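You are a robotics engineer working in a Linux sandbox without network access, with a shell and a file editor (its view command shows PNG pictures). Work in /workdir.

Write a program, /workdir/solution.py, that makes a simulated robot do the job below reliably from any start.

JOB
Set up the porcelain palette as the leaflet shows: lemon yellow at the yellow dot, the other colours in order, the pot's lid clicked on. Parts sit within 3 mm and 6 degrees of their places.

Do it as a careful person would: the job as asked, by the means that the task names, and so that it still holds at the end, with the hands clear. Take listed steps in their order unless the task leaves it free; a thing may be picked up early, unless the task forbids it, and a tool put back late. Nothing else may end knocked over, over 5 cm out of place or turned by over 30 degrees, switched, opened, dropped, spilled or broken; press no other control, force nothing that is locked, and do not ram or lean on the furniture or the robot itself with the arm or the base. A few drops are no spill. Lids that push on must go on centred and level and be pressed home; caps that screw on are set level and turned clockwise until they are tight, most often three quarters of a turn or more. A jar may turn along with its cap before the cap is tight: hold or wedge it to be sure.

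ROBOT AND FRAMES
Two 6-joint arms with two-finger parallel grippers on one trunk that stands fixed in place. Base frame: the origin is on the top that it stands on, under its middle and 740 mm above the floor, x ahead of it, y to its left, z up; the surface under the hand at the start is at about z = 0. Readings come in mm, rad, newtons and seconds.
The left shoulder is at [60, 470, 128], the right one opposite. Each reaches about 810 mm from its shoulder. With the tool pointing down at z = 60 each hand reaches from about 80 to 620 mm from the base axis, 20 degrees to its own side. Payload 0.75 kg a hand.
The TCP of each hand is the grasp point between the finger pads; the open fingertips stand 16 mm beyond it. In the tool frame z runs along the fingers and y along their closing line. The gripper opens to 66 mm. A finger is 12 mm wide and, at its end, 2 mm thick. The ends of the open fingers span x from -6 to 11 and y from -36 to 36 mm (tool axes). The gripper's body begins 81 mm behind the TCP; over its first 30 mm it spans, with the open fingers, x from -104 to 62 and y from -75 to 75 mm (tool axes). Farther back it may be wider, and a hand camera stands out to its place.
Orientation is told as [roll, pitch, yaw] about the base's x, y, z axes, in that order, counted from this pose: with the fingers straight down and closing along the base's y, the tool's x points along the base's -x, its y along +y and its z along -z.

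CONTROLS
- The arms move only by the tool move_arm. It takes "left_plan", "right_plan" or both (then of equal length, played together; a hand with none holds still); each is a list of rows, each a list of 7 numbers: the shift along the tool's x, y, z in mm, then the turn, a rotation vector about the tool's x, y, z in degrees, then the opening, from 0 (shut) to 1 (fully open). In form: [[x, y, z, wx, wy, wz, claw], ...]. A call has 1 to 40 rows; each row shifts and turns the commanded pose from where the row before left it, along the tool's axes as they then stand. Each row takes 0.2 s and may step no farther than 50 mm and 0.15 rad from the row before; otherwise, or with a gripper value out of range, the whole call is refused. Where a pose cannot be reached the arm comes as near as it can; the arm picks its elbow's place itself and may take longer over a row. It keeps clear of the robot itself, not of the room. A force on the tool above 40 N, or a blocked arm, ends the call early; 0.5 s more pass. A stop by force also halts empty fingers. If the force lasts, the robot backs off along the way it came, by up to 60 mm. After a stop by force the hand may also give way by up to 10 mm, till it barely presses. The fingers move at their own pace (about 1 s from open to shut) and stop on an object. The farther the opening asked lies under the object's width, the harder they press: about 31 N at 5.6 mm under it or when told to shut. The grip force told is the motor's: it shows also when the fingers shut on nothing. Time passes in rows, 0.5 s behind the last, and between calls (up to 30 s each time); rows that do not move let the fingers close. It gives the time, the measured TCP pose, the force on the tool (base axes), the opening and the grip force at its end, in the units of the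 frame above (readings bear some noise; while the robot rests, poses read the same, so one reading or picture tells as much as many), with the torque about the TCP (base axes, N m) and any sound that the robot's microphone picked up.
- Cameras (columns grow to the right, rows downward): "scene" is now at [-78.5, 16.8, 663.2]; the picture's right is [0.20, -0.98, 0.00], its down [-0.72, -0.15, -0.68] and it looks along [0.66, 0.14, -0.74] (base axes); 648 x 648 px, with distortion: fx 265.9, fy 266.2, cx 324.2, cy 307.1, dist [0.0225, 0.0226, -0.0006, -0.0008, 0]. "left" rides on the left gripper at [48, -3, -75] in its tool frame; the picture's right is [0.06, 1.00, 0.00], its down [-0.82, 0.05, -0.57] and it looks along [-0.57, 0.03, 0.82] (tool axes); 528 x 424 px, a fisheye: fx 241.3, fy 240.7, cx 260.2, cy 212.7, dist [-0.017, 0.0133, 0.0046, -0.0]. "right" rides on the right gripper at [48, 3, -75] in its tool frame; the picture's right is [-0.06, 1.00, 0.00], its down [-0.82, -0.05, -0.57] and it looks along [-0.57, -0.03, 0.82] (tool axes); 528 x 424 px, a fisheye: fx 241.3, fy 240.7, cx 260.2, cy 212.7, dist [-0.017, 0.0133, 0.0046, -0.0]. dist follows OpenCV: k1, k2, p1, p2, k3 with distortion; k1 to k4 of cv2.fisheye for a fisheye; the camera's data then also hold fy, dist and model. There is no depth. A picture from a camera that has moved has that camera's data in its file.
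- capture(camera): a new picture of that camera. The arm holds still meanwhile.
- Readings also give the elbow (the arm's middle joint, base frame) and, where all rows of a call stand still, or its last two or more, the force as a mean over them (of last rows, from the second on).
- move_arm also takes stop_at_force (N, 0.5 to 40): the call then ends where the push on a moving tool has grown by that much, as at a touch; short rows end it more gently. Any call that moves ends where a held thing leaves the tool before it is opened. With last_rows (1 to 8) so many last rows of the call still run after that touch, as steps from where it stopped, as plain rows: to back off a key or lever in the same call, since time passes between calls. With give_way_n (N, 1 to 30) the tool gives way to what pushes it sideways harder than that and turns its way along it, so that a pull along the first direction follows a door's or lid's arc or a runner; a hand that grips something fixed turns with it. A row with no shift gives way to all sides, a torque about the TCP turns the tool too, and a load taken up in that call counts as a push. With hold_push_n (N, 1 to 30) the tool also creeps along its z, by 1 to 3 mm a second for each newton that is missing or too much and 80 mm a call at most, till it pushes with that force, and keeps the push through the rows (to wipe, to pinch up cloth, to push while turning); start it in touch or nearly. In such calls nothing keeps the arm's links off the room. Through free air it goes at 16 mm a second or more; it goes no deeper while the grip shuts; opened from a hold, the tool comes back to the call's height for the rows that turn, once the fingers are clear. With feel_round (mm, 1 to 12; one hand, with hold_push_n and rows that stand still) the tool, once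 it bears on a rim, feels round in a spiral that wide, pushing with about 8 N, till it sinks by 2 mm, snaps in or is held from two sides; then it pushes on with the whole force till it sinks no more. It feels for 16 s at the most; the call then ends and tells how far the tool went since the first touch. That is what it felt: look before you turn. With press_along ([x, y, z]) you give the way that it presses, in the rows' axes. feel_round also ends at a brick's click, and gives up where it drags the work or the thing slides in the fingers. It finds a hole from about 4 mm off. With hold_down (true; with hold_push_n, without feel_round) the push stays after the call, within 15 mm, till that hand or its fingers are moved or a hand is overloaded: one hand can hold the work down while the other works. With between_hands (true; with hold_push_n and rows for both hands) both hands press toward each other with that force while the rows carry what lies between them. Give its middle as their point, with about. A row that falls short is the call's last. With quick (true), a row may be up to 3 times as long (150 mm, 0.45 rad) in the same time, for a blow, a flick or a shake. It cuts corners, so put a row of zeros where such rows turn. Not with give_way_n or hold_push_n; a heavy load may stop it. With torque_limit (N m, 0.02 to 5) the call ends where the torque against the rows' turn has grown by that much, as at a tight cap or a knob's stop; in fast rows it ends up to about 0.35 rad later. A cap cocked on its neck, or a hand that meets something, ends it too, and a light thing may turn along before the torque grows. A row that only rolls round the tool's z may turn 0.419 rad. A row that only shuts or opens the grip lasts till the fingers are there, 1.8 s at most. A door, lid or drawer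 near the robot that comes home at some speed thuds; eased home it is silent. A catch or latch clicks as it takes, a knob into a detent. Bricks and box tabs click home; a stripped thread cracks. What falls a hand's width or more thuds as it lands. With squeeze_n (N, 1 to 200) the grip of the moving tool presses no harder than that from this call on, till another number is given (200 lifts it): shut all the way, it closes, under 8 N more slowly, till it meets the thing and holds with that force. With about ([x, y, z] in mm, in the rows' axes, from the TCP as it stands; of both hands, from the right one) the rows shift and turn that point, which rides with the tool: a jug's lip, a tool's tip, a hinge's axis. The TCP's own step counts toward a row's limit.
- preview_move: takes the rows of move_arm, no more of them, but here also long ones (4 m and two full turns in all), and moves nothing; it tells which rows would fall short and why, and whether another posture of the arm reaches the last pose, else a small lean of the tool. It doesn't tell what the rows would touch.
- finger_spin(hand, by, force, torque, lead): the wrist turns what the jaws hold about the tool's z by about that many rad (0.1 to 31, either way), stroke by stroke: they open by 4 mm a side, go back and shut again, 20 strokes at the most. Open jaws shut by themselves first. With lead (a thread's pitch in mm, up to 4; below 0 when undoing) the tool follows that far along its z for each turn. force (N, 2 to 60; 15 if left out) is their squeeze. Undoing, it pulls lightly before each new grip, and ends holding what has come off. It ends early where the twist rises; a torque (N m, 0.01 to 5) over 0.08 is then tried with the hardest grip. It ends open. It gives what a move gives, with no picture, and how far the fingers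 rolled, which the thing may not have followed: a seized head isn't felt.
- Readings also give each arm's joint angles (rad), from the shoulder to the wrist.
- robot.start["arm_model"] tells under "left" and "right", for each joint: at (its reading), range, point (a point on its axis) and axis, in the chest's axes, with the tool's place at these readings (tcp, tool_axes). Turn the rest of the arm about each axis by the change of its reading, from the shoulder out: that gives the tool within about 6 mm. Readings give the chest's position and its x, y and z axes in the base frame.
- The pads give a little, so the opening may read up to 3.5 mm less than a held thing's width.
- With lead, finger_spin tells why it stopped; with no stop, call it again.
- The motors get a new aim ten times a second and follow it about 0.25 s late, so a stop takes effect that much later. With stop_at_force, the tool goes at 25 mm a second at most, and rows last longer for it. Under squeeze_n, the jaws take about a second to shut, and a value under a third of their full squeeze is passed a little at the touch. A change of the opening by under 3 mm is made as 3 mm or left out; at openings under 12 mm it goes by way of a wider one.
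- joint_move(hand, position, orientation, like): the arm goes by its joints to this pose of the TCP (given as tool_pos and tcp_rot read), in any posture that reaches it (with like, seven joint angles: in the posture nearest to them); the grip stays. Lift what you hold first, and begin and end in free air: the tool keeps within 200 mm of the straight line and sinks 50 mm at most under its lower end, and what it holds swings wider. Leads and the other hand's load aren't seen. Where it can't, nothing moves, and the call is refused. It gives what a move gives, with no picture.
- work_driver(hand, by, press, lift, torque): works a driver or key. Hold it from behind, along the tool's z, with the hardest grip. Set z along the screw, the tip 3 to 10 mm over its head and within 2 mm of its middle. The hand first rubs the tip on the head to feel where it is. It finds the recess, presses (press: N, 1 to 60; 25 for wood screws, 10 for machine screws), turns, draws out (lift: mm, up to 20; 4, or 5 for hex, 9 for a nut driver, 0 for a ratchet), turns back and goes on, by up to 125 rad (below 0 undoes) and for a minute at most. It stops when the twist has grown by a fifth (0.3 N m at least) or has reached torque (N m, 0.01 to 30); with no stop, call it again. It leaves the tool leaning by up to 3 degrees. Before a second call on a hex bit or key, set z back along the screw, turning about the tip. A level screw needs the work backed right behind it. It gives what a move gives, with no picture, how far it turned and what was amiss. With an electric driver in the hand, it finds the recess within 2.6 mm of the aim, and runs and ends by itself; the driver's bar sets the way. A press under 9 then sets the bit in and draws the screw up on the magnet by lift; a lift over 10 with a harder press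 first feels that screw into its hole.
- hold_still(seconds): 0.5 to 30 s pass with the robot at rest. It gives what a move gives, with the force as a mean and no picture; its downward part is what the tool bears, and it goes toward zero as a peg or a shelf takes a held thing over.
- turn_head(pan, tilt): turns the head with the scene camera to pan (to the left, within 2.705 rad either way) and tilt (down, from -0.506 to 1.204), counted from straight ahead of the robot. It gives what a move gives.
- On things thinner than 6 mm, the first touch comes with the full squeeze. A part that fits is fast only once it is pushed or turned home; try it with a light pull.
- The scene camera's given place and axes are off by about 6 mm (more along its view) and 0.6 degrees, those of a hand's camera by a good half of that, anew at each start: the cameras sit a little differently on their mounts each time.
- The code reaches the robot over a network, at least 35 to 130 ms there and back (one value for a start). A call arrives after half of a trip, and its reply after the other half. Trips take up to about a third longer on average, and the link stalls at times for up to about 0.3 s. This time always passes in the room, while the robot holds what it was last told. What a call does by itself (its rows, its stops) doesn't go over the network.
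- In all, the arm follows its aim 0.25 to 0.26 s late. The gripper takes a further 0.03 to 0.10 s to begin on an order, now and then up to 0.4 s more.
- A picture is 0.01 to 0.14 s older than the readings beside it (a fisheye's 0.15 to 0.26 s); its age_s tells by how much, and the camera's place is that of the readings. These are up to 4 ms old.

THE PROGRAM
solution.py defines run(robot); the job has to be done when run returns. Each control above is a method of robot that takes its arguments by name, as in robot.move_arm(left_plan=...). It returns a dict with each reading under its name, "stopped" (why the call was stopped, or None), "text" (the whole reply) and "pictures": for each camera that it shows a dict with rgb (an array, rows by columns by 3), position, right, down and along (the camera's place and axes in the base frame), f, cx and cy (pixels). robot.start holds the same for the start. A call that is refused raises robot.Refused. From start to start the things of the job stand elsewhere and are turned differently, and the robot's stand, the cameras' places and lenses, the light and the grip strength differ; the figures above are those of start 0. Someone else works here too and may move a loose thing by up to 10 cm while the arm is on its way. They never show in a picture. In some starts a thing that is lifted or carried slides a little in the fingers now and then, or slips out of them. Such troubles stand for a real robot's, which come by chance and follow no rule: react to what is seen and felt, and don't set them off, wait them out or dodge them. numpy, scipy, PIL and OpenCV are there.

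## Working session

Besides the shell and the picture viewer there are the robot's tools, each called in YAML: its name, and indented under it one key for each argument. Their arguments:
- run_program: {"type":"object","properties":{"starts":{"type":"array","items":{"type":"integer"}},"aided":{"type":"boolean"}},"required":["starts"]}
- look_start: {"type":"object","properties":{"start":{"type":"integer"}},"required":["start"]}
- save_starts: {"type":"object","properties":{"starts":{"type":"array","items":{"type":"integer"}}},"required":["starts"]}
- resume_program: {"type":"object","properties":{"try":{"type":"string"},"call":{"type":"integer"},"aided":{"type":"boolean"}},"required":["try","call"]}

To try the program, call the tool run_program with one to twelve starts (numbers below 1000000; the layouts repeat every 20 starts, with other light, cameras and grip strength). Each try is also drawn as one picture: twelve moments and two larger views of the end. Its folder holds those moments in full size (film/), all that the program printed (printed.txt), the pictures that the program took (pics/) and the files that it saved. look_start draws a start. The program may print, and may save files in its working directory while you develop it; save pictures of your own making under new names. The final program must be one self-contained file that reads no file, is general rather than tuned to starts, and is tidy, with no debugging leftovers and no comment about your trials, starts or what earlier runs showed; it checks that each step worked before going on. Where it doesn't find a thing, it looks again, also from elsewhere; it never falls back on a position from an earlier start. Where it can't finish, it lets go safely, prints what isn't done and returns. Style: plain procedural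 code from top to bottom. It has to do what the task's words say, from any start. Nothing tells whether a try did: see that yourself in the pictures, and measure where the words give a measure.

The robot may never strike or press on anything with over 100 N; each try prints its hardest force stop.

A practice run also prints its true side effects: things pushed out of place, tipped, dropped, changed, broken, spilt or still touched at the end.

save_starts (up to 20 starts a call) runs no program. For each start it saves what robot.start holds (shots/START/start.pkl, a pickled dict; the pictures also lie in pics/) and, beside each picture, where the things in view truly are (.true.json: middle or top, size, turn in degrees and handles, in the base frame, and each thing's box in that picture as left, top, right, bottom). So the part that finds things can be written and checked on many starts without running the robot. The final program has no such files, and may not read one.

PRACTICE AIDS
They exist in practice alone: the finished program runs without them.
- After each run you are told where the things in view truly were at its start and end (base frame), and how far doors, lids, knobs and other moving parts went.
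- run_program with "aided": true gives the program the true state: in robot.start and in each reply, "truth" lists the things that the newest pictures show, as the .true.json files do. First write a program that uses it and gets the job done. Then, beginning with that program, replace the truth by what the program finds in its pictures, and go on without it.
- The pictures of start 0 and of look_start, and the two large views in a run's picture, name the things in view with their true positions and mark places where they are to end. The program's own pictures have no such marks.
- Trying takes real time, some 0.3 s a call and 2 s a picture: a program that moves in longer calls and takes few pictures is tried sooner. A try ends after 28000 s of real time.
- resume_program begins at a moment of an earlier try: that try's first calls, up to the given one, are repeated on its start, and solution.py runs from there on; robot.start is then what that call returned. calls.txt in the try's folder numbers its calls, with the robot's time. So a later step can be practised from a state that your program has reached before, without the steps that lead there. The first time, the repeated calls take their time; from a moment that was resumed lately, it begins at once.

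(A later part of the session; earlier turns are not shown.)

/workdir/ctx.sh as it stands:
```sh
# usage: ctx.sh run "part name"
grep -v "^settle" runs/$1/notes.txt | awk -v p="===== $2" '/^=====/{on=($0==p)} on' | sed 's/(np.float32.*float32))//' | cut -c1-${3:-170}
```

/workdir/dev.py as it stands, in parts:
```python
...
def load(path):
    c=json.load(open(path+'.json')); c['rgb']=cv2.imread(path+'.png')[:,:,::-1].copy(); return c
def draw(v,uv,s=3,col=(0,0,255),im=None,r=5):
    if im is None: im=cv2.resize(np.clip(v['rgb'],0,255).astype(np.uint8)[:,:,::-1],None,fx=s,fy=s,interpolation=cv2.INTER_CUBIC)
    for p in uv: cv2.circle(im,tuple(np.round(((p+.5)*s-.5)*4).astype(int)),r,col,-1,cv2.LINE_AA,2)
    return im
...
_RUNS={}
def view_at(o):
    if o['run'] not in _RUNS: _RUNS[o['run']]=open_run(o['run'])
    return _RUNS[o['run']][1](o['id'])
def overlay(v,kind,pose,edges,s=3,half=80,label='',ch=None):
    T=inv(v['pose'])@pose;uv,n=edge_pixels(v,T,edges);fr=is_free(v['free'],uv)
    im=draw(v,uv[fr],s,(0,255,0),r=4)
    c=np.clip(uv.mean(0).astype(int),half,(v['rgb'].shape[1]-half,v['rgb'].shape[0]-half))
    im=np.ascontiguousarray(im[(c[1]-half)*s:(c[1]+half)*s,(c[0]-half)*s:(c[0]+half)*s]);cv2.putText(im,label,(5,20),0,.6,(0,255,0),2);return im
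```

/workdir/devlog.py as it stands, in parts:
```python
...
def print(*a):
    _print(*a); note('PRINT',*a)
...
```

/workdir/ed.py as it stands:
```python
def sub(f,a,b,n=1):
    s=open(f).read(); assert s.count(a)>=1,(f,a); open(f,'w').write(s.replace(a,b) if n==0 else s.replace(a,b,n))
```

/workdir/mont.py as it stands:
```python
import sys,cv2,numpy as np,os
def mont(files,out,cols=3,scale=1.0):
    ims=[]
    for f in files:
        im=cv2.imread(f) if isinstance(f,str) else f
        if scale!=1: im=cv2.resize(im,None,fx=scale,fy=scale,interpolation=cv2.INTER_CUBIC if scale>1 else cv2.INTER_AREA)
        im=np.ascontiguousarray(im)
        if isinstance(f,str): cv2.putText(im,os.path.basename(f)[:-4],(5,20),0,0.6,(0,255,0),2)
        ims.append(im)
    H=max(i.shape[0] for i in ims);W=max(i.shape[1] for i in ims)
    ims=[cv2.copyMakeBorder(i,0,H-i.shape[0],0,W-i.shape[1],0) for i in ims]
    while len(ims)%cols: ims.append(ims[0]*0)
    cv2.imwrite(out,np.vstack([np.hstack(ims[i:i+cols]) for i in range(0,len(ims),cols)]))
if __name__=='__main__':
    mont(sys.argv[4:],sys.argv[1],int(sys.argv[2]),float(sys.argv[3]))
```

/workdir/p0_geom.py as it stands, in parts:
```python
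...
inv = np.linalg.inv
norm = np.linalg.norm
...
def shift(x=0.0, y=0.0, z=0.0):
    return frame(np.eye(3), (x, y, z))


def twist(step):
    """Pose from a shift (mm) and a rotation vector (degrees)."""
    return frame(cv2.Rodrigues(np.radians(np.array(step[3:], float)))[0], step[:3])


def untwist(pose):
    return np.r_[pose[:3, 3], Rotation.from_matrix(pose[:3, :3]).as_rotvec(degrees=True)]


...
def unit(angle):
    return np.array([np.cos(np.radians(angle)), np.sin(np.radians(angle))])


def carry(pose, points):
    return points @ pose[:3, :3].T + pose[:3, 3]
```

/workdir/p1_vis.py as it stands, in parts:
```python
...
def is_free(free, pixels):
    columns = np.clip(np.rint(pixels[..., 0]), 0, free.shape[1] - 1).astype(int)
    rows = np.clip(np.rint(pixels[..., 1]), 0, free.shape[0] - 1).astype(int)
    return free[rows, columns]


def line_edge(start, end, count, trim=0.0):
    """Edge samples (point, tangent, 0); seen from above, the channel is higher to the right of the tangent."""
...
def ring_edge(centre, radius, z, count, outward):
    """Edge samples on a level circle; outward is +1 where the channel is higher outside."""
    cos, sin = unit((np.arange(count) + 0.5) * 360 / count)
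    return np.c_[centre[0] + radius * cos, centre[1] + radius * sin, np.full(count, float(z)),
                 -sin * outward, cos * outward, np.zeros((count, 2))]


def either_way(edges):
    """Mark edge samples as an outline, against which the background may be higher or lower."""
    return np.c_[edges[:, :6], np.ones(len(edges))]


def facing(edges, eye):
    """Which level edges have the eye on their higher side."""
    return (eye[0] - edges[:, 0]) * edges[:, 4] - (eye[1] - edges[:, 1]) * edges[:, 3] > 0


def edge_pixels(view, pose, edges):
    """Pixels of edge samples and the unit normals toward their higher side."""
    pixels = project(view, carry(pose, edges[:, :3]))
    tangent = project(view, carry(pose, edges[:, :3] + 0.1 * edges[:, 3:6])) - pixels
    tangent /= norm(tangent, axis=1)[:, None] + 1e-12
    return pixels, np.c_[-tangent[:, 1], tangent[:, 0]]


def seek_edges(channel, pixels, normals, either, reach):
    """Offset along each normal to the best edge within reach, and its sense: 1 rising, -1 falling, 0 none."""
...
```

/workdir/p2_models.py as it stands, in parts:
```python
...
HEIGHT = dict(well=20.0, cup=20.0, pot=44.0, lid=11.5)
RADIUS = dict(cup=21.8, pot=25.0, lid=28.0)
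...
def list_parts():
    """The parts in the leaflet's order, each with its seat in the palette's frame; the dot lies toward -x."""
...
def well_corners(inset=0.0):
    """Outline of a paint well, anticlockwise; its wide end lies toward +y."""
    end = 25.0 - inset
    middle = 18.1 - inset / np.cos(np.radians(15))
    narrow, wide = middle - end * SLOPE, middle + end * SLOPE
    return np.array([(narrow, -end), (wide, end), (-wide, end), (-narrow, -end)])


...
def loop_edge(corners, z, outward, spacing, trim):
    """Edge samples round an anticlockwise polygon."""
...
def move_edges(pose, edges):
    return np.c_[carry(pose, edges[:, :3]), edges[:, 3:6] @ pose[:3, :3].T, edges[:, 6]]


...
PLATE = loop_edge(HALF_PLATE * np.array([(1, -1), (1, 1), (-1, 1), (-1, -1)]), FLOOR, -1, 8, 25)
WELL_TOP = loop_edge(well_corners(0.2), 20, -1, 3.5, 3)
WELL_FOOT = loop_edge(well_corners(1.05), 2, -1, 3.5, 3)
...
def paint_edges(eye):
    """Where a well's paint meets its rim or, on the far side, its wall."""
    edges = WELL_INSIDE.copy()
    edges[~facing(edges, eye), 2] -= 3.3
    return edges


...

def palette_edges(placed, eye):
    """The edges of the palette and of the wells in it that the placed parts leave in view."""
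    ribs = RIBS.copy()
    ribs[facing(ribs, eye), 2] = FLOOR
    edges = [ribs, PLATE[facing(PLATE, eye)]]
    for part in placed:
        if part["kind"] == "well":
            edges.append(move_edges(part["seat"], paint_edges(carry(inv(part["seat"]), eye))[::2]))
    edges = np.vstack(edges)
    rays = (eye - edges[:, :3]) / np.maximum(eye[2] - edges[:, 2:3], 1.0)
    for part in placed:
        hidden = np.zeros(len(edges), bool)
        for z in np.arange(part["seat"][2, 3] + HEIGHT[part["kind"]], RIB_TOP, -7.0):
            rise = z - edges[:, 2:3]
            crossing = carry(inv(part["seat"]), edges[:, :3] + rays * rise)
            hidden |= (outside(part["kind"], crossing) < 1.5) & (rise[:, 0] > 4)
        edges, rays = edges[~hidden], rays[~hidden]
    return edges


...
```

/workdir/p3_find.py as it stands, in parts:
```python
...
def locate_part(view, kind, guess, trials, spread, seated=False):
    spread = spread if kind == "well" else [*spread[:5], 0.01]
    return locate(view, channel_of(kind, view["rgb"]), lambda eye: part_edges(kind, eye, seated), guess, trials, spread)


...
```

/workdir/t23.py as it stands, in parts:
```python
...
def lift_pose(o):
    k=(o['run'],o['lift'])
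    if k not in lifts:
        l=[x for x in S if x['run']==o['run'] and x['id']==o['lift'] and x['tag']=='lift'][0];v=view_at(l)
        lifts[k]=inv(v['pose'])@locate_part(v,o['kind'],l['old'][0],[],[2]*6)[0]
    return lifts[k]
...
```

```bash
cd /workdir && python - <<'E'
from ed import sub
s=open('p2_models.py').read()
i=s.index('WELL_TOP ='); j=s.index('def palette_edges')
s=s[:i]+'''WELL_RIM = loop_edge(well_corners(0.1), 20, -1, 3.5, 3)
WELL_INSIDE = loop_edge(well_corners(2.1), 20, 1, 3.5, 3)


def part_edges(kind, eye, seated):
    """The edges of a part that show from an eye in its frame; a seat hides its foot."""
    if kind == "well":
        paint = move_edges(shift(z=-3.3), WELL_INSIDE[~facing(WELL_INSIDE, eye)])
        return np.vstack([WELL_RIM, WELL_INSIDE, paint])
    radius, height = RADIUS[kind], HEIGHT[kind]
    top = ring_edge((0, 0), radius, height, 48, -1)
    near = ~facing(top, eye)
    edges = [top[~near], ring_edge((0, 0), radius - 0.6, 0, 48, -1)[near & (kind == "lid" or not seated)]]
    if norm(eye[:2]) > radius + 10:
        for side in (-1, 1):
            x, y = radius * unit(np.degrees(np.arctan2(eye[1], eye[0]) + side * np.arccos(radius / norm(eye[:2]))))
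            edges.append(line_edge(*[(x, y, height), (x, y, 3)][::side], int(height / 5), 2))
    inside = ring_edge((0, 0), radius - 2.2, height, 48, 1)
    if kind == "cup":
        return np.vstack([either_way(np.vstack(edges)), inside])
    return np.vstack(edges + [inside[near & (kind == "pot")]])


'''+s[j:]
open('p2_models.py','w').write(s)
sub('p2_models.py','''            edges.append(move_edges(part["seat"], paint_edges(carry(inv(part["seat"]), eye))[::2]))''','''            own = part_edges("well", carry(inv(part["seat"]), eye), True)
            edges.append(move_edges(part["seat"], own[len(WELL_RIM)::2]))''')
E
cat > t27.py <<'E'
from t23 import *
np.set_printoptions(precision=1,linewidth=300)
import collections
G=collections.defaultdict(list)
for o in S:
    if o['tag']=='held': G[o['run'],o['lift']].append(o)
for k,os_ in G.items():
    if max(norm((inv(o['ref'])@o['old'][0])[:3,3]) for o in os_)<2.5: continue
    print(k,os_[0]['name'])
    for o in os_:
        v=view_at(o);ref=v['pose']@lift_pose(o);held=inv(v['read'])@ref;res=[]
        for turn in(0,-8,8):
            tr=[inv(held)@twist([x,0,10+z,0,turn,0])@shift(z=-10)@held for x in np.arange(-6,6.1,1.5) for z in np.arange(-3,11,1.5)]
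            p,h,s=locate_part(v,o['kind'],ref@tr[0]@inv(tr[0]),tr,[2,1,2,1,2,1]);d=untwist(inv(ref)@p);res.append(f'{d} {h}')
        print('  ',o['id'],v['width'],*res,sep=' | ')
E
python t27.py
```

```text
('025_start1', 24) ochre
   | 25 | 48.8 | [ 0.1  0.1 -6.4  0.1  0.4 -0.4] 57 | [-1.2 -0.  -3.8  0.2  2.1 -0.6] 51 | [-2.3 -0.2 -3.2  0.7  5.9 -0.6] 56
   | 26 | 48.8 | [ 0.   0.  -5.9  0.1  0.2 -0.2] 58 | [ 1.8  0.2 -6.7 -0.2 -5.1 -0.6] 59 | [-2.  -0.4 -4.   0.8  5.4 -0. ] 55
('025_start1', 59) rose
   | 60 | 48.8 | [-0.1  0.3 -2.9 -0.1 -1.1  0.3] 58 | [-4.4  1.  -5.9 -0.5  2.   0.4] 57 | [ 0.8  0.1 -2.2  0.  -1.6  0.2] 56
   | 61 | 48.8 | [ 0.6  0.1 -2.4  0.  -1.6  0.2] 61 | [ 0.6  0.1 -2.4  0.  -1.6  0.2] 61 | [ 0.6  0.1 -2.4  0.  -1.6  0.2] 61
   | 62 | 48.8 | [ 0.9  0.2 -2.2  0.1 -1.7 -0.1] 66 | [ 0.8  0.2 -2.3  0.  -1.6 -0. ] 64 | [ 0.8  0.2 -2.3  0.  -1.6 -0. ] 64
   | 63 | 48.8 | [ 2.1 -0.3 -0.6  0.3 -0.9 -0. ] 73 | [-5.9  1.3 -6.2 -0.5  4.9  0.9] 68 | [ 1.2 -1.7  2.8  0.3  4.4  0.3] 54
('025_start1', 126) slate grey
   | 127 | 49.1 | [0.  0.  0.1 0.1 0.3 0.1] 55 | [ 2.7  0.3 -1.1 -0.2 -6.9 -0.2] 55 | [-0.1  0.1  0.3  0.1  0.4  0.1] 53
   | 128 | 49.1 | [-0.   0.2  0.3  0.   0.1  0.2] 55 | [ 2.6 -0.   1.1 -0.2 -7.5  0. ] 60 | [-3.  -0.3  4.3  0.4  6.7  0.2] 56
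   | 129 | 49.1 | [-0.3 -0.   0.7 -0.1  0.7  0.2] 66 | [-0.2  0.   0.5 -0.1  0.5  0.1] 64 | [-0.2  0.   0.5 -0.1  0.5  0.1] 64
   | 130 | 49.1 | [-0.3  0.1  0.6 -0.   0.6  0.1] 67 | [-0.2  0.   0.3 -0.   0.4  0.1] 65 | [-0.2  0.   0.3 -0.   0.4  0.1] 65
   | 131 | 49.1 | [-0.2  0.1  0.3 -0.   0.8  0.2] 73 | [-0.2  0.1  0.1 -0.1  0.7  0.1] 71 | [-0.2  0.1  0.1 -0.1  0.7  0.1] 71
('025_start1', 147) cup 1
   | 148 | 41.8 | [0.1 0.4 0.7 1.1 1.  0. ] 49 | [0.1 0.4 0.7 1.1 1.  0. ] 49 | [0.1 0.4 0.7 1.1 1.  0. ] 49
   | 149 | 41.8 | [-0.2  0.6  0.8  1.3  1.   0. ] 50 | [-0.2  0.6  0.8  1.3  1.   0. ] 50 | [-0.2  0.6  0.8  1.3  1.   0. ] 50
   | 150 | 41.8 | [-0.4  0.2  0.7  0.5  1.6  0. ] 47 | [-0.4  0.2  0.7  0.5  1.6  0. ] 47 | [-0.4  0.2  0.7  0.5  1.6  0. ] 47
('025_start1', 157) cup 1
   | 158 | 41.6 | [-0.3 -0.  -0.5 -0.5 -0.2  0. ] 54 | [-0.3 -0.  -0.5 -0.5 -0.2  0. ] 54 | [-0.3 -0.  -0.5 -0.5 -0.2  0. ] 54
   | 159 | 41.6 | [-1.   0.1 -0.2 -0.3  0.4 -0. ] 56 | [-1.   0.  -0.2 -0.3  0.4 -0. ] 54 | [-1.   0.  -0.2 -0.3  0.4 -0. ] 54
   | 160 | 41.6 | [ 0.5  0.2 -1.9 -0.5  0.9  0. ] 51 | [ 0.5  0.4 -1.2 -0.1 -0.8  0.1] 45 | [-2.3  0.   0.3 -0.3  2.  -0.1] 49
   | 161 | 41.6 | [-2.2  0.2  0.5 -0.3  2.  -0. ] 50 | [-2.2  0.2  0.5 -0.3  2.  -0. ] 50 | [-2.2  0.2  0.5 -0.3  2.  -0. ] 50
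('025_start2', 25) orange
   | 26 | 48.9 | [-1.1 -0.2 -6.  -0.1  0.9  0.2] 83 | [-1.1 -0.2 -6.  -0.1  0.9  0.2] 83 | [-1.1 -0.2 -6.  -0.1  0.9  0.2] 83
   | 27 | 48.9 | [-1.  -0.2 -6.6 -0.1  0.6  0.2] 81 | [-1.1 -0.1 -6.  -0.1  0.9  0.2] 76 | [-1.1 -0.1 -6.  -0.1  0.9  0.2] 76
   | 28 | 48.9 | [-1.  -0.1 -6.3 -0.   0.4  0.2] 83 | [-1.1 -0.2 -5.9 -0.1  0.7  0.2] 78 | [-1.1 -0.2 -5.9 -0.1  0.7  0.2] 78
   | 29 | 48.9 | [-0.7 -0.2 -6.5  0.   0.2  0.2] 88 | [-0.9 -0.1 -6.1 -0.   0.6  0.1] 82 | [-0.9 -0.1 -6.1 -0.   0.6  0.1] 82
('025_start2', 37) scarlet
   | 38 | 49.1 | [-0.2  0.  -0.3 -0.  -0.3  0. ] 59 | [-0.2  0.  -0.3 -0.  -0.3  0. ] 59 | [-0.2  0.  -0.3 -0.  -0.3  0. ] 59
   | 39 | 49.1 | [ 0.2  0.   0.1  0.2 -0.5  0. ] 65 | [-0.1  0.  -0.2  0.1 -0.1  0.1] 64 | [-0.1  0.  -0.2  0.1 -0.1  0.1] 64
   | 40 | 49.1 | [ 0.1 -0.  -0.1  0.  -0.1  0.1] 70 | [ 0.1 -0.  -0.1  0.  -0.1  0.1] 70 | [ 0.1 -0.  -0.1  0.  -0.1  0.1] 70
   | 41 | 49.1 | [-0.  -0.  -0.2 -0.  -0.1  0. ] 71 | [-0.  -0.  -0.2 -0.  -0.1  0. ] 71 | [-0.  -0.  -0.2 -0.  -0.1  0. ] 71
   | 42 | 49.1 | [-0.  -0.  -0.1  0.   0.  -0. ] 76 | [-0.  -0.  -0.1  0.   0.  -0. ] 76 | [-0.  -0.  -0.1  0.   0.  -0. ] 76
('025_start2', 47) rose
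   | 48 | 48.9 | [ 1.   0.5 -7.7  0.2 -0.1 -0.3] 56 | [ 4.7  0.5 -7.3  0.2 -8.1 -1.2] 52 | [-7.4 -0.9  1.2  0.2  8.1  0.3] 48
   | 49 | 48.9 | [ 0.9  0.5 -7.8  0.2  0.2 -0.1] 53 | [ 4.6  0.4 -7.9  0.1 -7.4 -1.2] 53 | [-3.3 -0.6 -3.4  0.3  4.7  0.4] 52
   | 50 | 48.9 | [ 1.   0.5 -7.8  0.3  0.  -0.4] 65 | [  3.7   1.  -10.1  -0.3  -3.5  -1.1] 60 | [-3.1 -0.7 -3.5  0.7  4.4  0.5] 62
   | 51 | 48.9 | [ 0.4  0.3 -7.  -0.3  2.6 -0.3] 57 | [-1.3 -1.4 -1.2 -0.3  0.7 -0.5] 53 | [-3.6 -0.8 -2.8  0.2  6.8  0.6] 60
   | 52 | 48.9 | [ 0.6  0.5 -7.6 -0.1  2.9 -0.3] 61 | [ 4.3  0.4 -7.9 -0.2 -4.2 -1.1] 53 | [-1.9 -0.1 -5.3  0.3  5.8  0.4] 57
   | 53 | 48.9 | [ 0.1  0.3 -7.  -0.1  3.3 -0.2] 65 | [ 4.5  0.4 -7.9 -0.  -4.6 -1.1] 49 | [-1.8 -0.  -5.4  0.4  5.8  0.3] 61
   | 54 | 48.9 | [ 0.6  0.5 -7.6 -0.   3.  -0.2] 62 | [-0.9 -1.1 -2.4 -0.1  1.2 -0.5] 51 | [-1.8 -0.  -5.4  0.5  5.8  0.3] 58
   | 55 | 48.9 | [ 0.1  0.4 -7.4 -0.5  5.5 -0.2] 60 | [ 7.3  0.8 -9.2  0.4 -6.8 -1.3] 47 | [-1.   0.3 -6.5 -0.1  7.   0.1] 61
   | 56 | 48.9 | [ 1.1  0.4 -7.5 -1.   3.8 -0.7] 61 | [-0.5 -0.7 -2.6 -0.2  2.4 -0.2] 41 | [-4.  -0.9 -2.7 -0.2  9.5  0.5] 59
   | 57 | 48.9 | [ 0.3  0.2 -6.7 -0.9  4.7 -0.5] 63 | [ 6.   0.2 -8.2  0.  -4.8 -1.1] 44 | [-4.1 -0.9 -2.6 -0.3  9.5  0.5] 59
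   | 58 | 48.9 | [ 2.6  0.2 -6.8  0.   1.  -0.6] 46 | [ 7.8  0.1 -7.6  0.4 -8.4 -1.3] 43 | [-2.9 -0.6 -3.9 -0.5  9.   0.4] 60
('025_start2', 209) pot
   | 210 | 48.3 | [ 0.5  0.1 -0.1  0.1 -0.2  0. ] 47 | [ 0.5  0.1 -0.1  0.1 -0.2  0. ] 47 | [ 0.5  0.1 -0.1  0.1 -0.2  0. ] 47
   | 211 | 48.3 | [ 0.5  0.3 -0.   0.5 -0.4 -0. ] 52 | [ 0.3  0.3  0.2  0.6 -0.3  0. ] 50 | [ 0.3  0.3  0.2  0.6 -0.3  0. ] 50
   | 212 | 48.3 | [ 0.1  0.   0.4  0.1 -0.1  0. ] 48 | [ 0.1  0.1  0.3  0.2 -0.1  0. ] 47 | [ 0.1  0.1  0.3  0.2 -0.1  0. ] 47
   | 213 | 48.3 | [ 1.  -0.4 -0.  -0.4 -0.7  0. ] 37 | [ 9.4 -0.2 -4.8  0.1 -6.6 -0. ] 33 | [-2.5 -0.9  1.9 -0.6  1.8 -0. ] 32
('025_start3', 29) orange
   | 30 | 49.2 | [-0.   0.2  0.1  0.2 -0.  -0. ] 57 | [-0.   0.2  0.1  0.2 -0.  -0. ] 57 | [-0.   0.2  0.1  0.2 -0.  -0. ] 57
   | 31 | 49.2 | [ 0.1  0.2  0.2  0.  -0.2 -0. ] 54 | [-2.2  0.7 -1.7 -0.5  2.8  0.4] 56 | [ 0.1  0.2  0.2  0.  -0.2 -0. ] 54
   | 32 | 49.2 | [ 0.2  0.3  0.2  0.1 -0.2 -0. ] 62 | [ 0.2  0.3  0.2  0.1 -0.2 -0. ] 62 | [ 0.2  0.3  0.2  0.1 -0.2 -0. ] 62
   | 33 | 49.2 | [ 0.5  0.2  0.6  0.2 -0.4 -0. ] 62 | [-3.1  0.9 -2.5 -0.7  3.9  0.3] 64 | [ 0.1  0.3  0.2  0.1 -0.  -0. ] 61
   | 34 | 49.2 | [ 0.2  0.3  0.1  0.1 -0.5 -0.1] 71 | [ 0.2  0.3  0.1  0.1 -0.5 -0.1] 71 | [ 0.2  0.3  0.1  0.1 -0.5 -0.1] 71
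('025_start3', 99) sap green
   | 100 | 48.9 | [ 3.  -1.  -1.9  1.  -0.3 -0.4] 53 | [-4.6  0.3 -7.2 -0.1  6.2  0.5] 55 | [ 2.2 -0.1 -8.4 -0.7 -7.8 -1.3] 34
   | 101 | 48.9 | [ 1.7 -0.9 -3.1  0.5  0.5 -0.5] 50 | [-3.8  0.2 -6.8  0.2  5.5  0.2] 52 | [-1.9 -0.1 -5.4  1.1 -6.   0.2] 33
   | 102 | 48.9 | [-1.6 -0.4 -5.1  0.4  3.7 -0.2] 61 | [-4.5  0.2 -6.7  0.1  6.9  0.5] 63 | [ 1.  -0.9 -3.2  0.7  1.5 -0.6] 58
   | 103 | 48.9 | [-1.8 -0.3 -5.1  0.7  4.3 -0.3] 66 | [-4.4  0.2 -6.8  0.2  7.1  0.3] 70 | [ 1.6  0.1 -8.3 -0.6 -5.6 -1.2] 41
   | 104 | 48.9 | [-1.8 -0.3 -4.9  0.8  4.5 -0.3] 64 | [-4.3  0.2 -6.6  0.3  7.1  0.2] 68 | [ 2.5 -0.1 -7.8 -0.3 -6.4 -1.2] 41
   | 105 | 48.9 | [ 1.3 -0.8 -2.6  0.9  2.2 -0.5] 58 | [-4.4  0.2 -6.4  0.2  7.6  0.2] 63 | [ 1.3 -0.8 -2.6  0.9  2.2 -0.5] 58
   | 106 | 48.9 | [ 1.3 -0.9 -2.6  0.9  2.4 -0.5] 58 | [-5.1  0.3 -6.8  0.3  8.6  0.2] 65 | [ 1.3 -0.9 -2.6  0.9  2.4 -0.5] 58
   | 107 | 48.9 | [-1.3 -0.5 -4.2  0.9  4.8 -0.4] 69 | [-4.6  0.2 -6.4  0.2  8.3  0.3] 68 | [ 1.4  0.2 -8.4 -0.3 -5.1 -1.3] 42
('025_start3', 112) burnt sienna
   | 113 | 49.2 | [-1.1  0.2  1.8 -0.   2.1 -0.4] 55 | [ 3.2  0.1 -2.2 -0.2 -7.3 -0.1] 54 | [-3.1 -0.4  3.8  0.5  7.1 -0.2] 50
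   | 114 | 49.2 | [-1.  -0.1  1.4  0.   2.  -0.1] 61 | [-0.  -0.3 -0.1  0.2  0.6  0.1] 59 | [-2.8 -0.6  3.1  0.7  6.5 -0.1] 61
   | 115 | 49.2 | [-0.6 -0.4  0.5  0.2  1.7  0.1] 72 | [-0.2 -0.3  0.   0.1  0.8  0.1] 71 | [-0.2 -0.3  0.   0.1  0.8  0.1] 71
   | 116 | 49.2 | [-0.3 -0.4  0.2  0.1  1.   0. ] 69 | [-0.3 -0.4  0.2  0.1  1.   0. ] 69 | [-0.3 -0.4  0.2  0.1  1.   0. ] 69
   | 117 | 49.2 | [ 0.3 -0.1 -0.6  0.1 -0.4  0.1] 76 | [-0.1 -0.3 -0.1  0.2  0.8  0.1] 72 | [-2.  -0.6  1.9  0.8  5.2  0.3] 75
('025_start4', 5) lemon yellow
   | 6 | 49.2 | [ 1.1  0.   0.8 -0.1 -0.3  0.2] 50 | [-2.8  0.4 -1.1 -0.3  1.6  0.2] 50 | [ 0.   0.1  0.2 -0.1  0.1  0.1] 46
   | 7 | 49.2 | [-1.2  0.3 -0.3 -0.1  0.6  0.1] 49 | [-0.5  0.3  0.1 -0.1  0.3  0.2] 46 | [-0.5  0.3  0.1 -0.1  0.3  0.2] 46
   | 8 | 49.2 | [-0.4  0.4 -0.1 -0.2  0.1  0.1] 45 | [-0.4  0.4 -0.1 -0.2  0.1  0.1] 45 | [-0.4  0.4 -0.1 -0.2  0.1  0.1] 45
   | 9 | 49.2 | [-1.8  0.3 -0.8 -0.2  0.8 -0.1] 50 | [-0.2  0.5 -0.  -0.2  0.2  0.1] 49 | [-0.2  0.5 -0.  -0.2  0.2  0.1] 49
   | 10 | 49.2 | [-0.3  0.4 -0.1 -0.4  0.2  0. ] 48 | [-0.3  0.4 -0.1 -0.4  0.2  0. ] 48 | [-0.3  0.4 -0.1 -0.4  0.2  0. ] 48
   | 11 | 49.2 | [-1.6  0.5 -0.7  0.2  0.6  0. ] 50 | [-0.3  0.7 -0.   0.2  0.2  0.2] 47 | [-0.3  0.7 -0.   0.2  0.2  0.2] 47
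('025_start4', 47) scarlet
   | 48 | 49.2 | [-0.3  0.1 -0.4  0.  -0.4  0.1] 72 | [-0.3  0.1 -0.4  0.  -0.4  0.1] 72 | [-0.3  0.1 -0.4  0.  -0.4  0.1] 72
   | 49 | 49.2 | [ 0.1 -0.   0.1  0.2 -0.8  0.2] 76 | [-0.3  0.1 -0.3  0.  -0.3  0.2] 75 | [-0.3  0.1 -0.3  0.  -0.3  0.2] 75
   | 50 | 49.2 | [-0.3  0.  -0.3  0.  -0.2  0.2] 74 | [-0.3  0.  -0.3  0.  -0.2  0.2] 74 | [-0.3  0.  -0.3  0.  -0.2  0.2] 74
   | 51 | 49.2 | [-1.   0.3 -0.8 -0.2  0.9  0.3] 75 | [-0.1  0.1 -0.1  0.1  0.   0.1] 74 | [-0.1  0.1 -0.1  0.1  0.   0.1] 74
('025_start4', 123) slate grey
   | 124 | 49.2 | [ 0.3  0.3 -0.1  0.1 -0.3  0.1] 67 | [-0.2  0.3  0.5  0.1  0.6 -0. ] 64 | [-0.2  0.3  0.5  0.1  0.6 -0. ] 64
   | 125 | 49.2 | [-0.3  0.2  0.8  0.   0.7 -0.1] 65 | [-0.3  0.2  0.8  0.   0.7 -0.1] 65 | [-0.3  0.2  0.8  0.   0.7 -0.1] 65
   | 126 | 49.2 | [ 0.1  0.1  0.3 -0.  -0.2  0. ] 72 | [-0.3  0.1  0.7  0.   0.5  0. ] 71 | [-0.3  0.1  0.7  0.   0.5  0. ] 71
   | 127 | 49.2 | [ 0.1  0.2  0.1  0.  -0.2 -0. ] 75 | [-0.3  0.2  0.5  0.1  0.6 -0.1] 74 | [-0.3  0.2  0.5  0.1  0.6 -0.1] 74
('025_start4', 141) cup 1
   | 142 | 42.8 | [ 0.7  0.2 -0.8  0.7  0.6  0. ] 48 | [ 0.3  0.1 -0.4  0.4  0.6  0. ] 46 | [ 0.3  0.1 -0.4  0.4  0.6  0. ] 46
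   | 143 | 42.8 | [ 1.5  0.4 -1.2  0.7 -0.  -0. ] 53 | [ 0.2  0.1 -0.3  0.2  0.6  0. ] 52 | [ 0.2  0.1 -0.3  0.2  0.6  0. ] 52
   | 144 | 42.8 | [-0.2  0.3  0.1  0.5  0.5  0. ] 53 | [-0.2  0.3  0.1  0.5  0.5  0. ] 53 | [ 2.6  0.6 -5.7  0.8  6.9 -0.1] 55
   | 145 | 42.8 | [-0.3 -0.1  0.9 -0.1 -1.7  0. ] 60 | [-0.3 -0.1  0.9 -0.1 -1.7  0. ] 60 | [-0.3 -0.1  0.9 -0.1 -1.7  0. ] 60
   | 146 | 42.4 | [-0.4 -0.1  1.4 -0.3 -2.2  0. ] 56 | [11.1 -0.  -4.9  0.1 -7.6  0.1] 50 | [-0.2 -0.   2.1 -0.6  7.  -0. ] 49
   | 147 | 42.4 | [-0.3  0.2  1.7 -0.1 -3.5 -0. ] 56 | [ 2.9  0.1 -0.8 -0.1 -4.6  0. ] 49 | [ 0.6 -0.1  1.9 -0.1  5.5 -0. ] 48
   | 148 | 42.4 | [-1.  -0.   2.1 -0.3 -3.1 -0. ] 53 | [ 0.1  0.7  0.9  0.5 -2.5 -0. ] 49 | [ 0.1  0.7  0.9  0.5 -2.5 -0. ] 49
   | 149 | 42.4 | [-0.2 -0.1  1.8 -0.3 -4.2  0. ] 54 | [ 1.1 -0.1  1.1 -0.3 -5.6  0. ] 60 | [-0.2 -0.1  1.8 -0.3 -4.2  0. ] 54
   | 150 | 42.4 | [ 0.5  0.7  1.7 -0.  -3.6 -0. ] 48 | [ 2.8  0.5  0.6 -0.  -6.2  0.1] 53 | [-0.3 -0.1  3.5 -0.4  5.6 -0. ] 47
   | 151 | 42.4 | [ 0.6  0.9  1.8  0.2 -4.  -0. ] 44 | [ 1.6  0.6  1.7  0.1 -6.2  0.1] 46 | [ 0.8  0.8  1.5  0.  -3.8 -0. ] 43
   | 152 | 42.4 | [ 0.6  0.6  1.6 -0.2 -4.5 -0. ] 48 | [ 2.9  0.2  0.6 -0.4 -6.4  0. ] 52 | [  7.7  -0.2 -10.5  -0.1   6.6  -0. ] 48
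   | 153 | 42.4 | [ 0.6  0.7  1.8  0.1 -4.8 -0. ] 47 | [ 2.1  0.8  1.8  0.3 -7.4  0.1] 51 | [ 0.6  0.7  1.8  0.1 -4.8 -0. ] 47
   | 154 | 42.4 | [ 0.7  0.8  2.2 -0.1 -5.  -0. ] 45 | [ 1.6  0.7  2.2  0.  -7.   0.1] 48 | [ 0.9  0.7  2.  -0.3 -4.9 -0. ] 44
   | 155 | 42.4 | [  9.8   0.1 -10.3  -0.2   2.6  -0. ] 48 | [ 3.4  0.1  0.7 -0.7 -8.   0. ] 51 | [ 1.8 -0.1 -6.8 -1.4  7.2  0. ] 44
   | 156 | 42.4 | [ 1.7  0.3  1.7 -0.4 -6.3  0. ] 43 | [ 1.6  0.7  2.8  0.2 -8.5  0.1] 48 | [ 1.7  0.3  1.7 -0.4 -6.3  0. ] 43
   | 157 | 42.4 | [ 10.1  -0.1 -10.1  -0.5   1.2  -0. ] 40 | [ 3.2  0.1  1.4 -0.6 -8.7  0. ] 49 | [-3.3  1.  -2.8 -0.7  7.3 -0. ] 42
   | 158 | 42.4 | [-1.9 -0.   5.   0.1 -1.2  0. ] 42 | [ 1.8  0.7  2.6  0.1 -8.7  0.1] 49 | [ 3.7 -0.1 -6.6 -1.3  4.   0. ] 44
   | 159 | 42.4 | [10.7  0.  -9.7 -0.6  1.1 -0. ] 47 | [ 2.2  0.7  3.  -0.3 -9.   0. ] 52 | [ 0.  -0.1  5.5 -0.2  3.2 -0. ] 41
   | 160 | 42.4 | [-2.  -0.1  5.6  0.  -1.6  0. ] 43 | [ 1.8  0.8  3.2 -0.1 -8.8  0. ] 48 | [ 6.2 -0.4 -6.6  0.2  5.9 -0.1] 41
   | 161 | 42.4 | [-2.1 -0.   5.7  0.2 -1.5  0. ] 41 | [ 1.7  0.8  3.2 -0.1 -8.8  0. ] 47 | [ 1.4  0.3 -0.2 -0.9 -2.8 -0. ] 38
   | 162 | 42.4 | [-1.9 -0.1  5.6 -0.  -1.7  0. ] 37 | [ 1.9  0.7  3.3 -0.2 -9.3  0. ] 47 | [ 5.1  0.4 -5.5 -0.3  7.2 -0. ] 35
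   | 163 | 42.0 | [ 1.3  0.6  3.2 -0.1 -5.1  0. ] 46 | [ 2.3  0.7  2.8 -0.4 -6.9  0. ] 50 | [ 4.9  0.2 -8.4 -1.7  8.7  0.1] 49
```

```bash
cd /workdir && for r in runs/023_start0 runs/025*; do echo $r $(awk '/^=====/{if(n>1)printf "%s:%d ",p,n; p=$2$3;n=0} /^seated\?/{n++}' $r/notes.txt); done; sh ctx.sh 025_start4 "cup 1" | grep -v "^palette" | head -75; python - <<'E'
from dev import *
S=pickle.load(open('set.pkl','rb'))
ims=[]
for r,ids in(('025_start3',(107,108)),('025_start4',(144,145,146,149,163,164))):
    for i in ids:
        o=[o for o in S if o['run']==r and o['id']==i][0];v=view_at(o)
        ims.append(overlay(v,o['kind'],o['ref'],part_edges(o['kind'],carry(inv(o['ref']),v['pose'][:3,3]),False),3,85,f'{r} {i}'))
mont(ims,'v/a.png',4)
E
```

```text
runs/023_start0 cup4:2
runs/025_start1 lemonyellow:2
runs/025_start2 rose:3 slategrey:2
runs/025_start3 sapgreen:2 cup1:2
runs/025_start4 lemonyellow:2 cup1:6
===== cup 1
#view 138 call 589
survey [ 331.6 -126.1] -0.71  6 6 1.01
plan left 2.12 True [  0. -28.   0.]
#view 139 call 593
found 5.07 {'pot': 0.56, 'cup 1': 0.92}
first [404.8 112.5   1.5] [-3.5  3.6 -3.6] [0.5 0. ] 0.00 73 0.96
plan left 1.12 True [  0. -28.   0.]
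#view 140 call 597
second [407.  113.1   1.4] [-0.5  0.3] 0.00 58 0.76 23.27
gripped 42.80 32.90
#view 141 call 601
held [ 2.3  0.3  0.7  0.4 -1.   0. ] [4, 50, 50] 0.85 42.80
#view 142 call 603
held [-0.5  0.4  0.6  1.1  0.   0. ] [29, 31, 34] 0.49 42.80
#view 143 call 605
held [ 0.  -0.1 -0.  -0.5  0.4  0. ] [39, 38, 40] 0.66 42.80
off [-2.8  2.9  4.1 -0.2 -0.2  0.1]
#view 144 call 607
held [-0.2  0.1  0.2  0.2  0.3  0. ] [41, 42, 43] 0.69 42.80
off [-1.   1.  -1.2  0.1  0.4 -0.1]
#view 145 call 611
held [ 0.1  0.1  0.6  0.  -2.   0. ] [19, 41, 42] 0.69 42.80 SLID [ 0.1  0.1  0.6  0.  -2.   0. ]
off [ 0.5 -0.4 -3.6 -0.7 -0.7 -0.4]
bear 4 0 [-1.   0.2  1.2] [4.83, -6.09, 6.33]
height 5.40
bear 4 1.50 [0.6 0.5 0.9] [6.64, -7.84, 6.8]
height 5.10
bear 4 2.50 [ 1.  -0.8  1. ] [1.34, -1.18, 3.61]
height 5.10
bear 4 3.50 [-1.1  0.1  0.9] [-1.89, 2.2, 4.99]
height 5.00
bear 7 0.00 [ 0.3 -0.2  1.4] [1.9, -2.86, 8.22]
height 4.90
#view 146 call 617
held [ 0.2 -0.1  0.5 -0.5 -0.9 -0. ] [25, 42, 43] 0.74 42.40 SLID [ 0.2 -0.1  0.5 -0.5 -0.9 -0. ]
seated? [ 0.4 -1.1  5.3 -0.3 -1.2  0. ]
#view 147 call 623
held [-0.1  0.1  0.4  0.1 -1.2 -0. ] [28, 40, 40] 0.70 42.40 SLID [-0.1  0.1  0.4  0.1 -1.2 -0. ]
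off [-1.7  1.5 -3.1  0.5 -0.8 -0.1]
#view 148 call 628
held [ 0.  -0.1 -0.1 -0.1 -0.   0. ] [36, 37, 37] 0.63 42.40
off [ 0.9  2.4 -2.9 -0.3 -0.1  0.4]
#view 149 call 633
held [ 0.1 -0.1 -0.  -0.2 -0.8  0. ] [35, 40, 40] 0.61 42.40
off [-0.7 -1.7  0.3 -0.3  0.1 -0.2]
bear 4 0 [0.3 0.6 1. ] [10.79, -12.97, 4.64]
height 5.20
bear 4 1.50 [0.2 2.1 0.8] [-1.84, 3.12, 2.03]
height 5.00
bear 4 2.50 [0.3 1.8 0.8] [-8.54, 11.37, 0.69]
height 4.80
bear 4 3.50 [0.7 3.  0.5] [-4.3, 5.87, 0.46]
height 4.30
bear 7 0.00 [0.5 1.4 1.4] [6.48, -7.59, 7.16]
height 4.20
#view 150 call 639
held [ 0.9 -0.5  0.4 -1.5 -1.4  0. ] [20, 39, 40] 0.70 42.40 SLID [ 0.9 -0.5  0.4 -1.5 -1.4  0. ]
seated? [-2.   2.9  4.3 -1.6 -1.6  0.2]
#view 151 call 645
held [-0.1  0.1  0.3  0.1 -0.3  0. ] [31, 33, 33] 0.55 42.40
off [ 2.8 -0.7  1.2 -0.1 -0.6  0.3]
#view 152 call 650
held [-0.2  0.1  0.5  0.1 -1.  -0. ] [27, 34, 36] 0.48 42.40
off [-3.3  0.2 -4.  -0.4  0.2  0.3]
#view 153 call 655
held [-0.3  0.5  0.6  0.8 -1.  -0. ] [31, 37, 40] 0.55 42.40
off [ 4.  -2.   5.4 -0.  -1.  -0.3]
bear 4 0 [-1.1 -1.1 -1.5] [1.36, -2.34, 2.3]
height 2.73
bear 7 0.00 [-0.1  0.1  1.4] [-2.01, 2.74, 8.52]
height 2.63
#view 154 call 658
held [-0.1  0.2  0.9 -0.1 -1.2 -0. ] [25, 36, 37] 0.64 42.40 SLID [-0.1  0.2  0.9 -0.1 -1.2 -0. ]
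seated? [ 0.6 -1.2  2.9 -0.1 -1.6  0.5]
```

View /workdir/v/a.png

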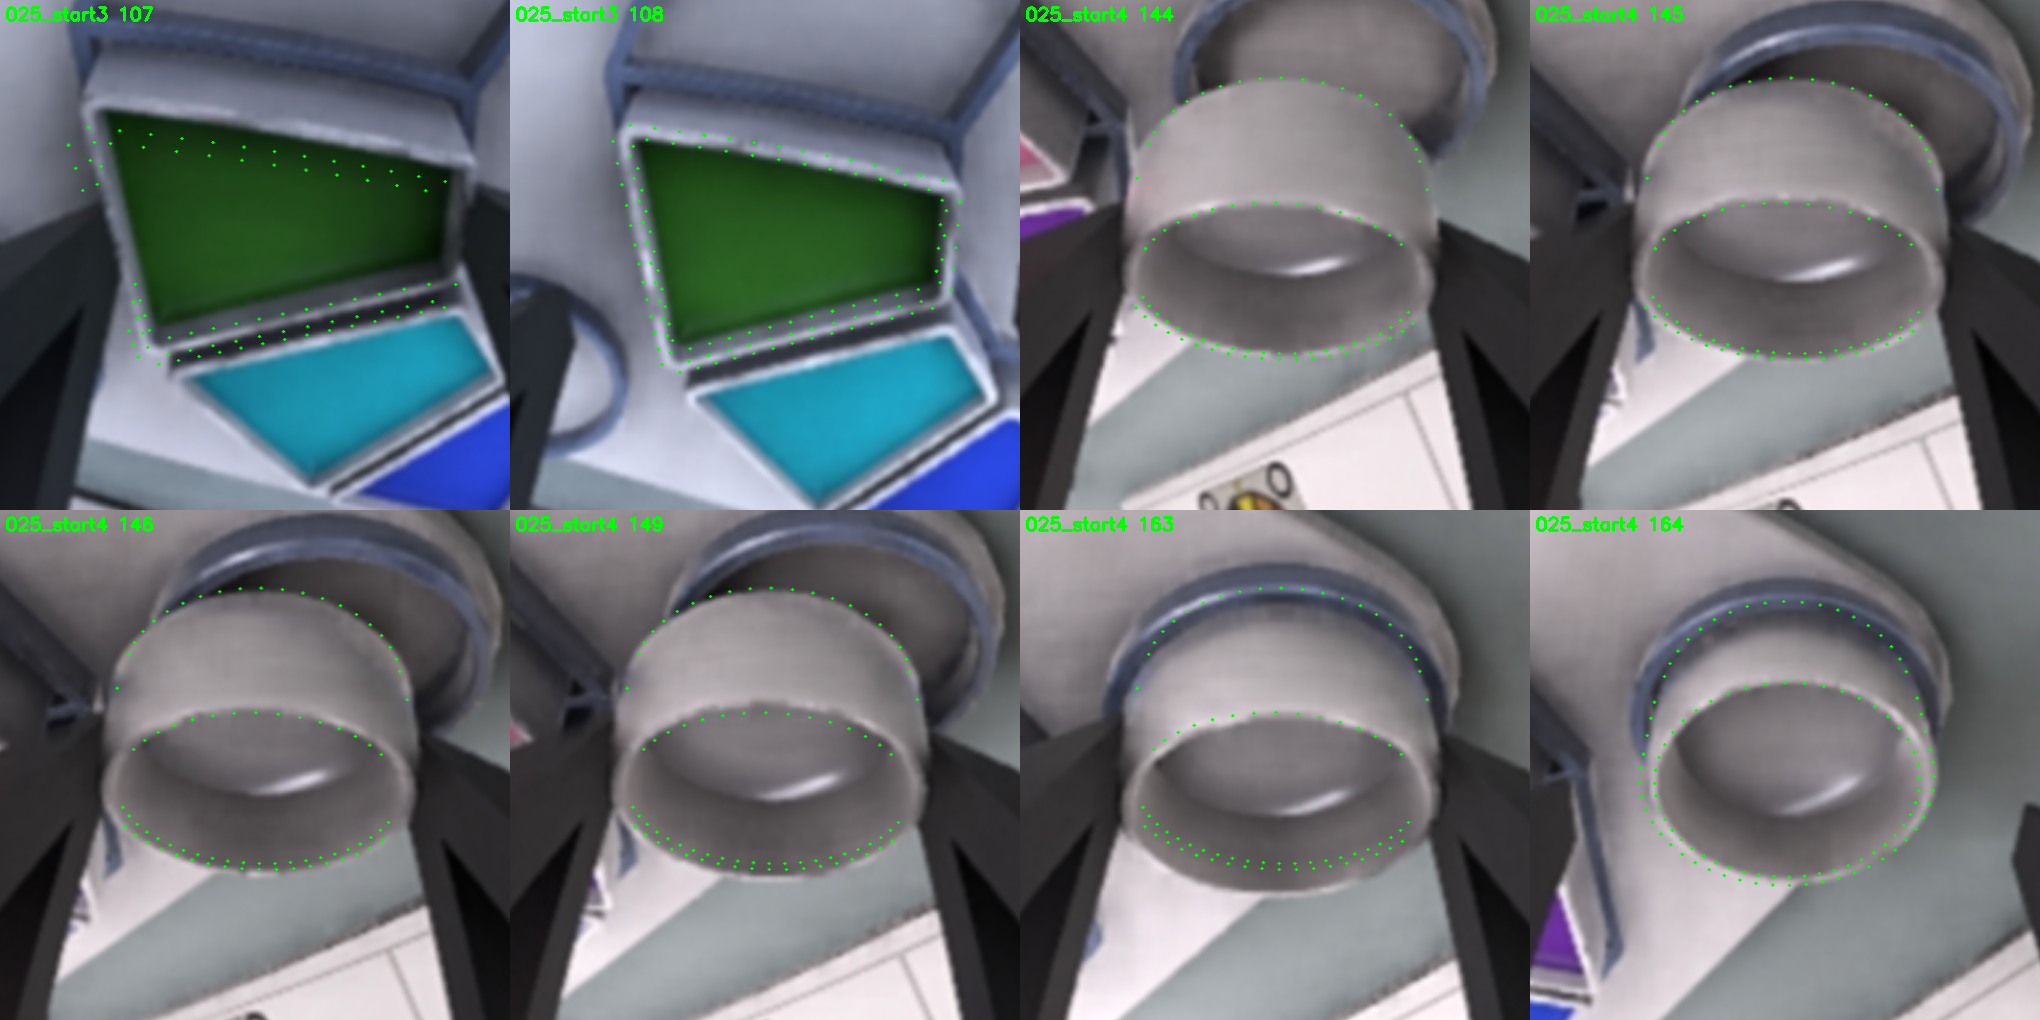

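```bash
cd /workdir && sh ctx.sh 025_start4 "cup 1" | grep -E "^palette|#view" | paste -s | sed 's/#view/\n/g' | cut -c1-100; cat >> dev.py <<'E'

def showpal(items,out='v/a.png',s=1.5,cols=3):
    ims=[]
    for r,i in items:
        v=view_at(dict(run=r,id=i));L=_RUNS[r][0];l=[l for l in L if l[0]=='palette' and l[1]==i][-1]
        placed=[p for p in list_parts() if p['name'] in l[2]];T=inv(v['pose'])@l[4][0];E=palette_edges(placed,inv(T)[:3,3])
        uv,n=edge_pixels(v,T,E);d,ok=seek_edges(v['rgb'].min(2),uv,n,E[:,6],2);ok=(ok!=0)&(abs(d)<.9);fr=is_free(v['free'],uv)
        im=draw(v,uv[ok&fr],s,(0,255,0),r=5);im=draw(v,uv[~ok&fr],s,(0,0,255),im,r=5);cv2.putText(im,f'{r} {i}',(5,20),0,.6,(0,255,0),2);ims.append(im)
    mont(ims,out,cols)
E
python - <<'E'
from dev import *
showpal([('025_start4',142),('025_start4',145),('025_start4',163),('025_start1',148)],cols=2,s=1.8)
E
```

```text
 138 call 589	
 139 call 593	
 140 call 597	
 141 call 601	
 142 call 603	palette [ 7.3 -3.9  2.4 -0.5  0.6  0. ] 162 0.58	
 143 call 605	palette [-1.5 -3.8 -1.4  0.1 -0.2 -0.2] 133 0.57	
 144 call 607	palette [-0.2  0.1  0.2 -0.   0.2  0.1] 115 0.57	
 145 call 611	palette [ 1.8  0.   2.6 -0.8 -1.5  0.4] 68 0.61	
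 146 call 617	palette [ 0.   0.5  0.2  0.   0.  -0.1] 61 0.61	
 147 call 623	palette [-0.2 -0.1  0.2 -0.   0.   0.1] 58 0.60	
 148 call 628	palette [-0.1  0.3  0.  -0.  -0.2 -0.1] 68 0.60	
 149 call 633	palette [ 0.   0.1 -0.4  0.1  0.  -0.1] 74 0.63	
 150 call 639	palette [ 0.  -0.3  0.3  0.1  0.1  0.2] 60 0.65	
 151 call 645	palette [-0.5  1.9  0.2  0.2  0.  -0.4] 74 0.60	
 152 call 650	palette [ 0.1 -0.4 -0.5  0.3 -0.1 -0.2] 57 0.61	
 153 call 655	palette [0.3 1.5 0.2 0.6 0.3 0.2] 77 0.55	
 154 call 658	palette [-0.6  0.1  1.1 -0.1  0.2 -0.5] 51 0.61	
 155 call 663	palette [ 0.1 -0.2 -0.4 -0.1 -0.3 -0. ] 61 0.62	
 156 call 667	palette [-0.  -1.3 -1.  -0.  -0.3  0.3] 58 0.71	
 157 call 673	palette [-0.3  0.  -0.2 -0.1 -0.2  0.1] 59 0.71	
 158 call 678	palette [-0.2 -0.3  0.1 -0.8  0.1 -0. ] 69 0.63	
 159 call 685	palette [ 0.5 -0.5  0.1  0.4  0.1  0.2] 54 0.68	
 160 call 691	palette [1.1 4.  0.4 0.5 1.  0. ] 62 0.55	
 161 call 696	palette [-0.5  4.9  1.4 -0.4  0.6 -0.7] 74 0.63	
 162 call 701	palette [ 0.1 -0.   0.2  0.1  0.1  0.1] 81 0.65	
 163 call 706	palette [ 0.3  0.2  1.  -0.2  0.2 -0.1] 57 0.74	
 164 call 710	palette [-0.6 -0.2 -0.2  0.  -0.1 -0.2] 120 0.67
```

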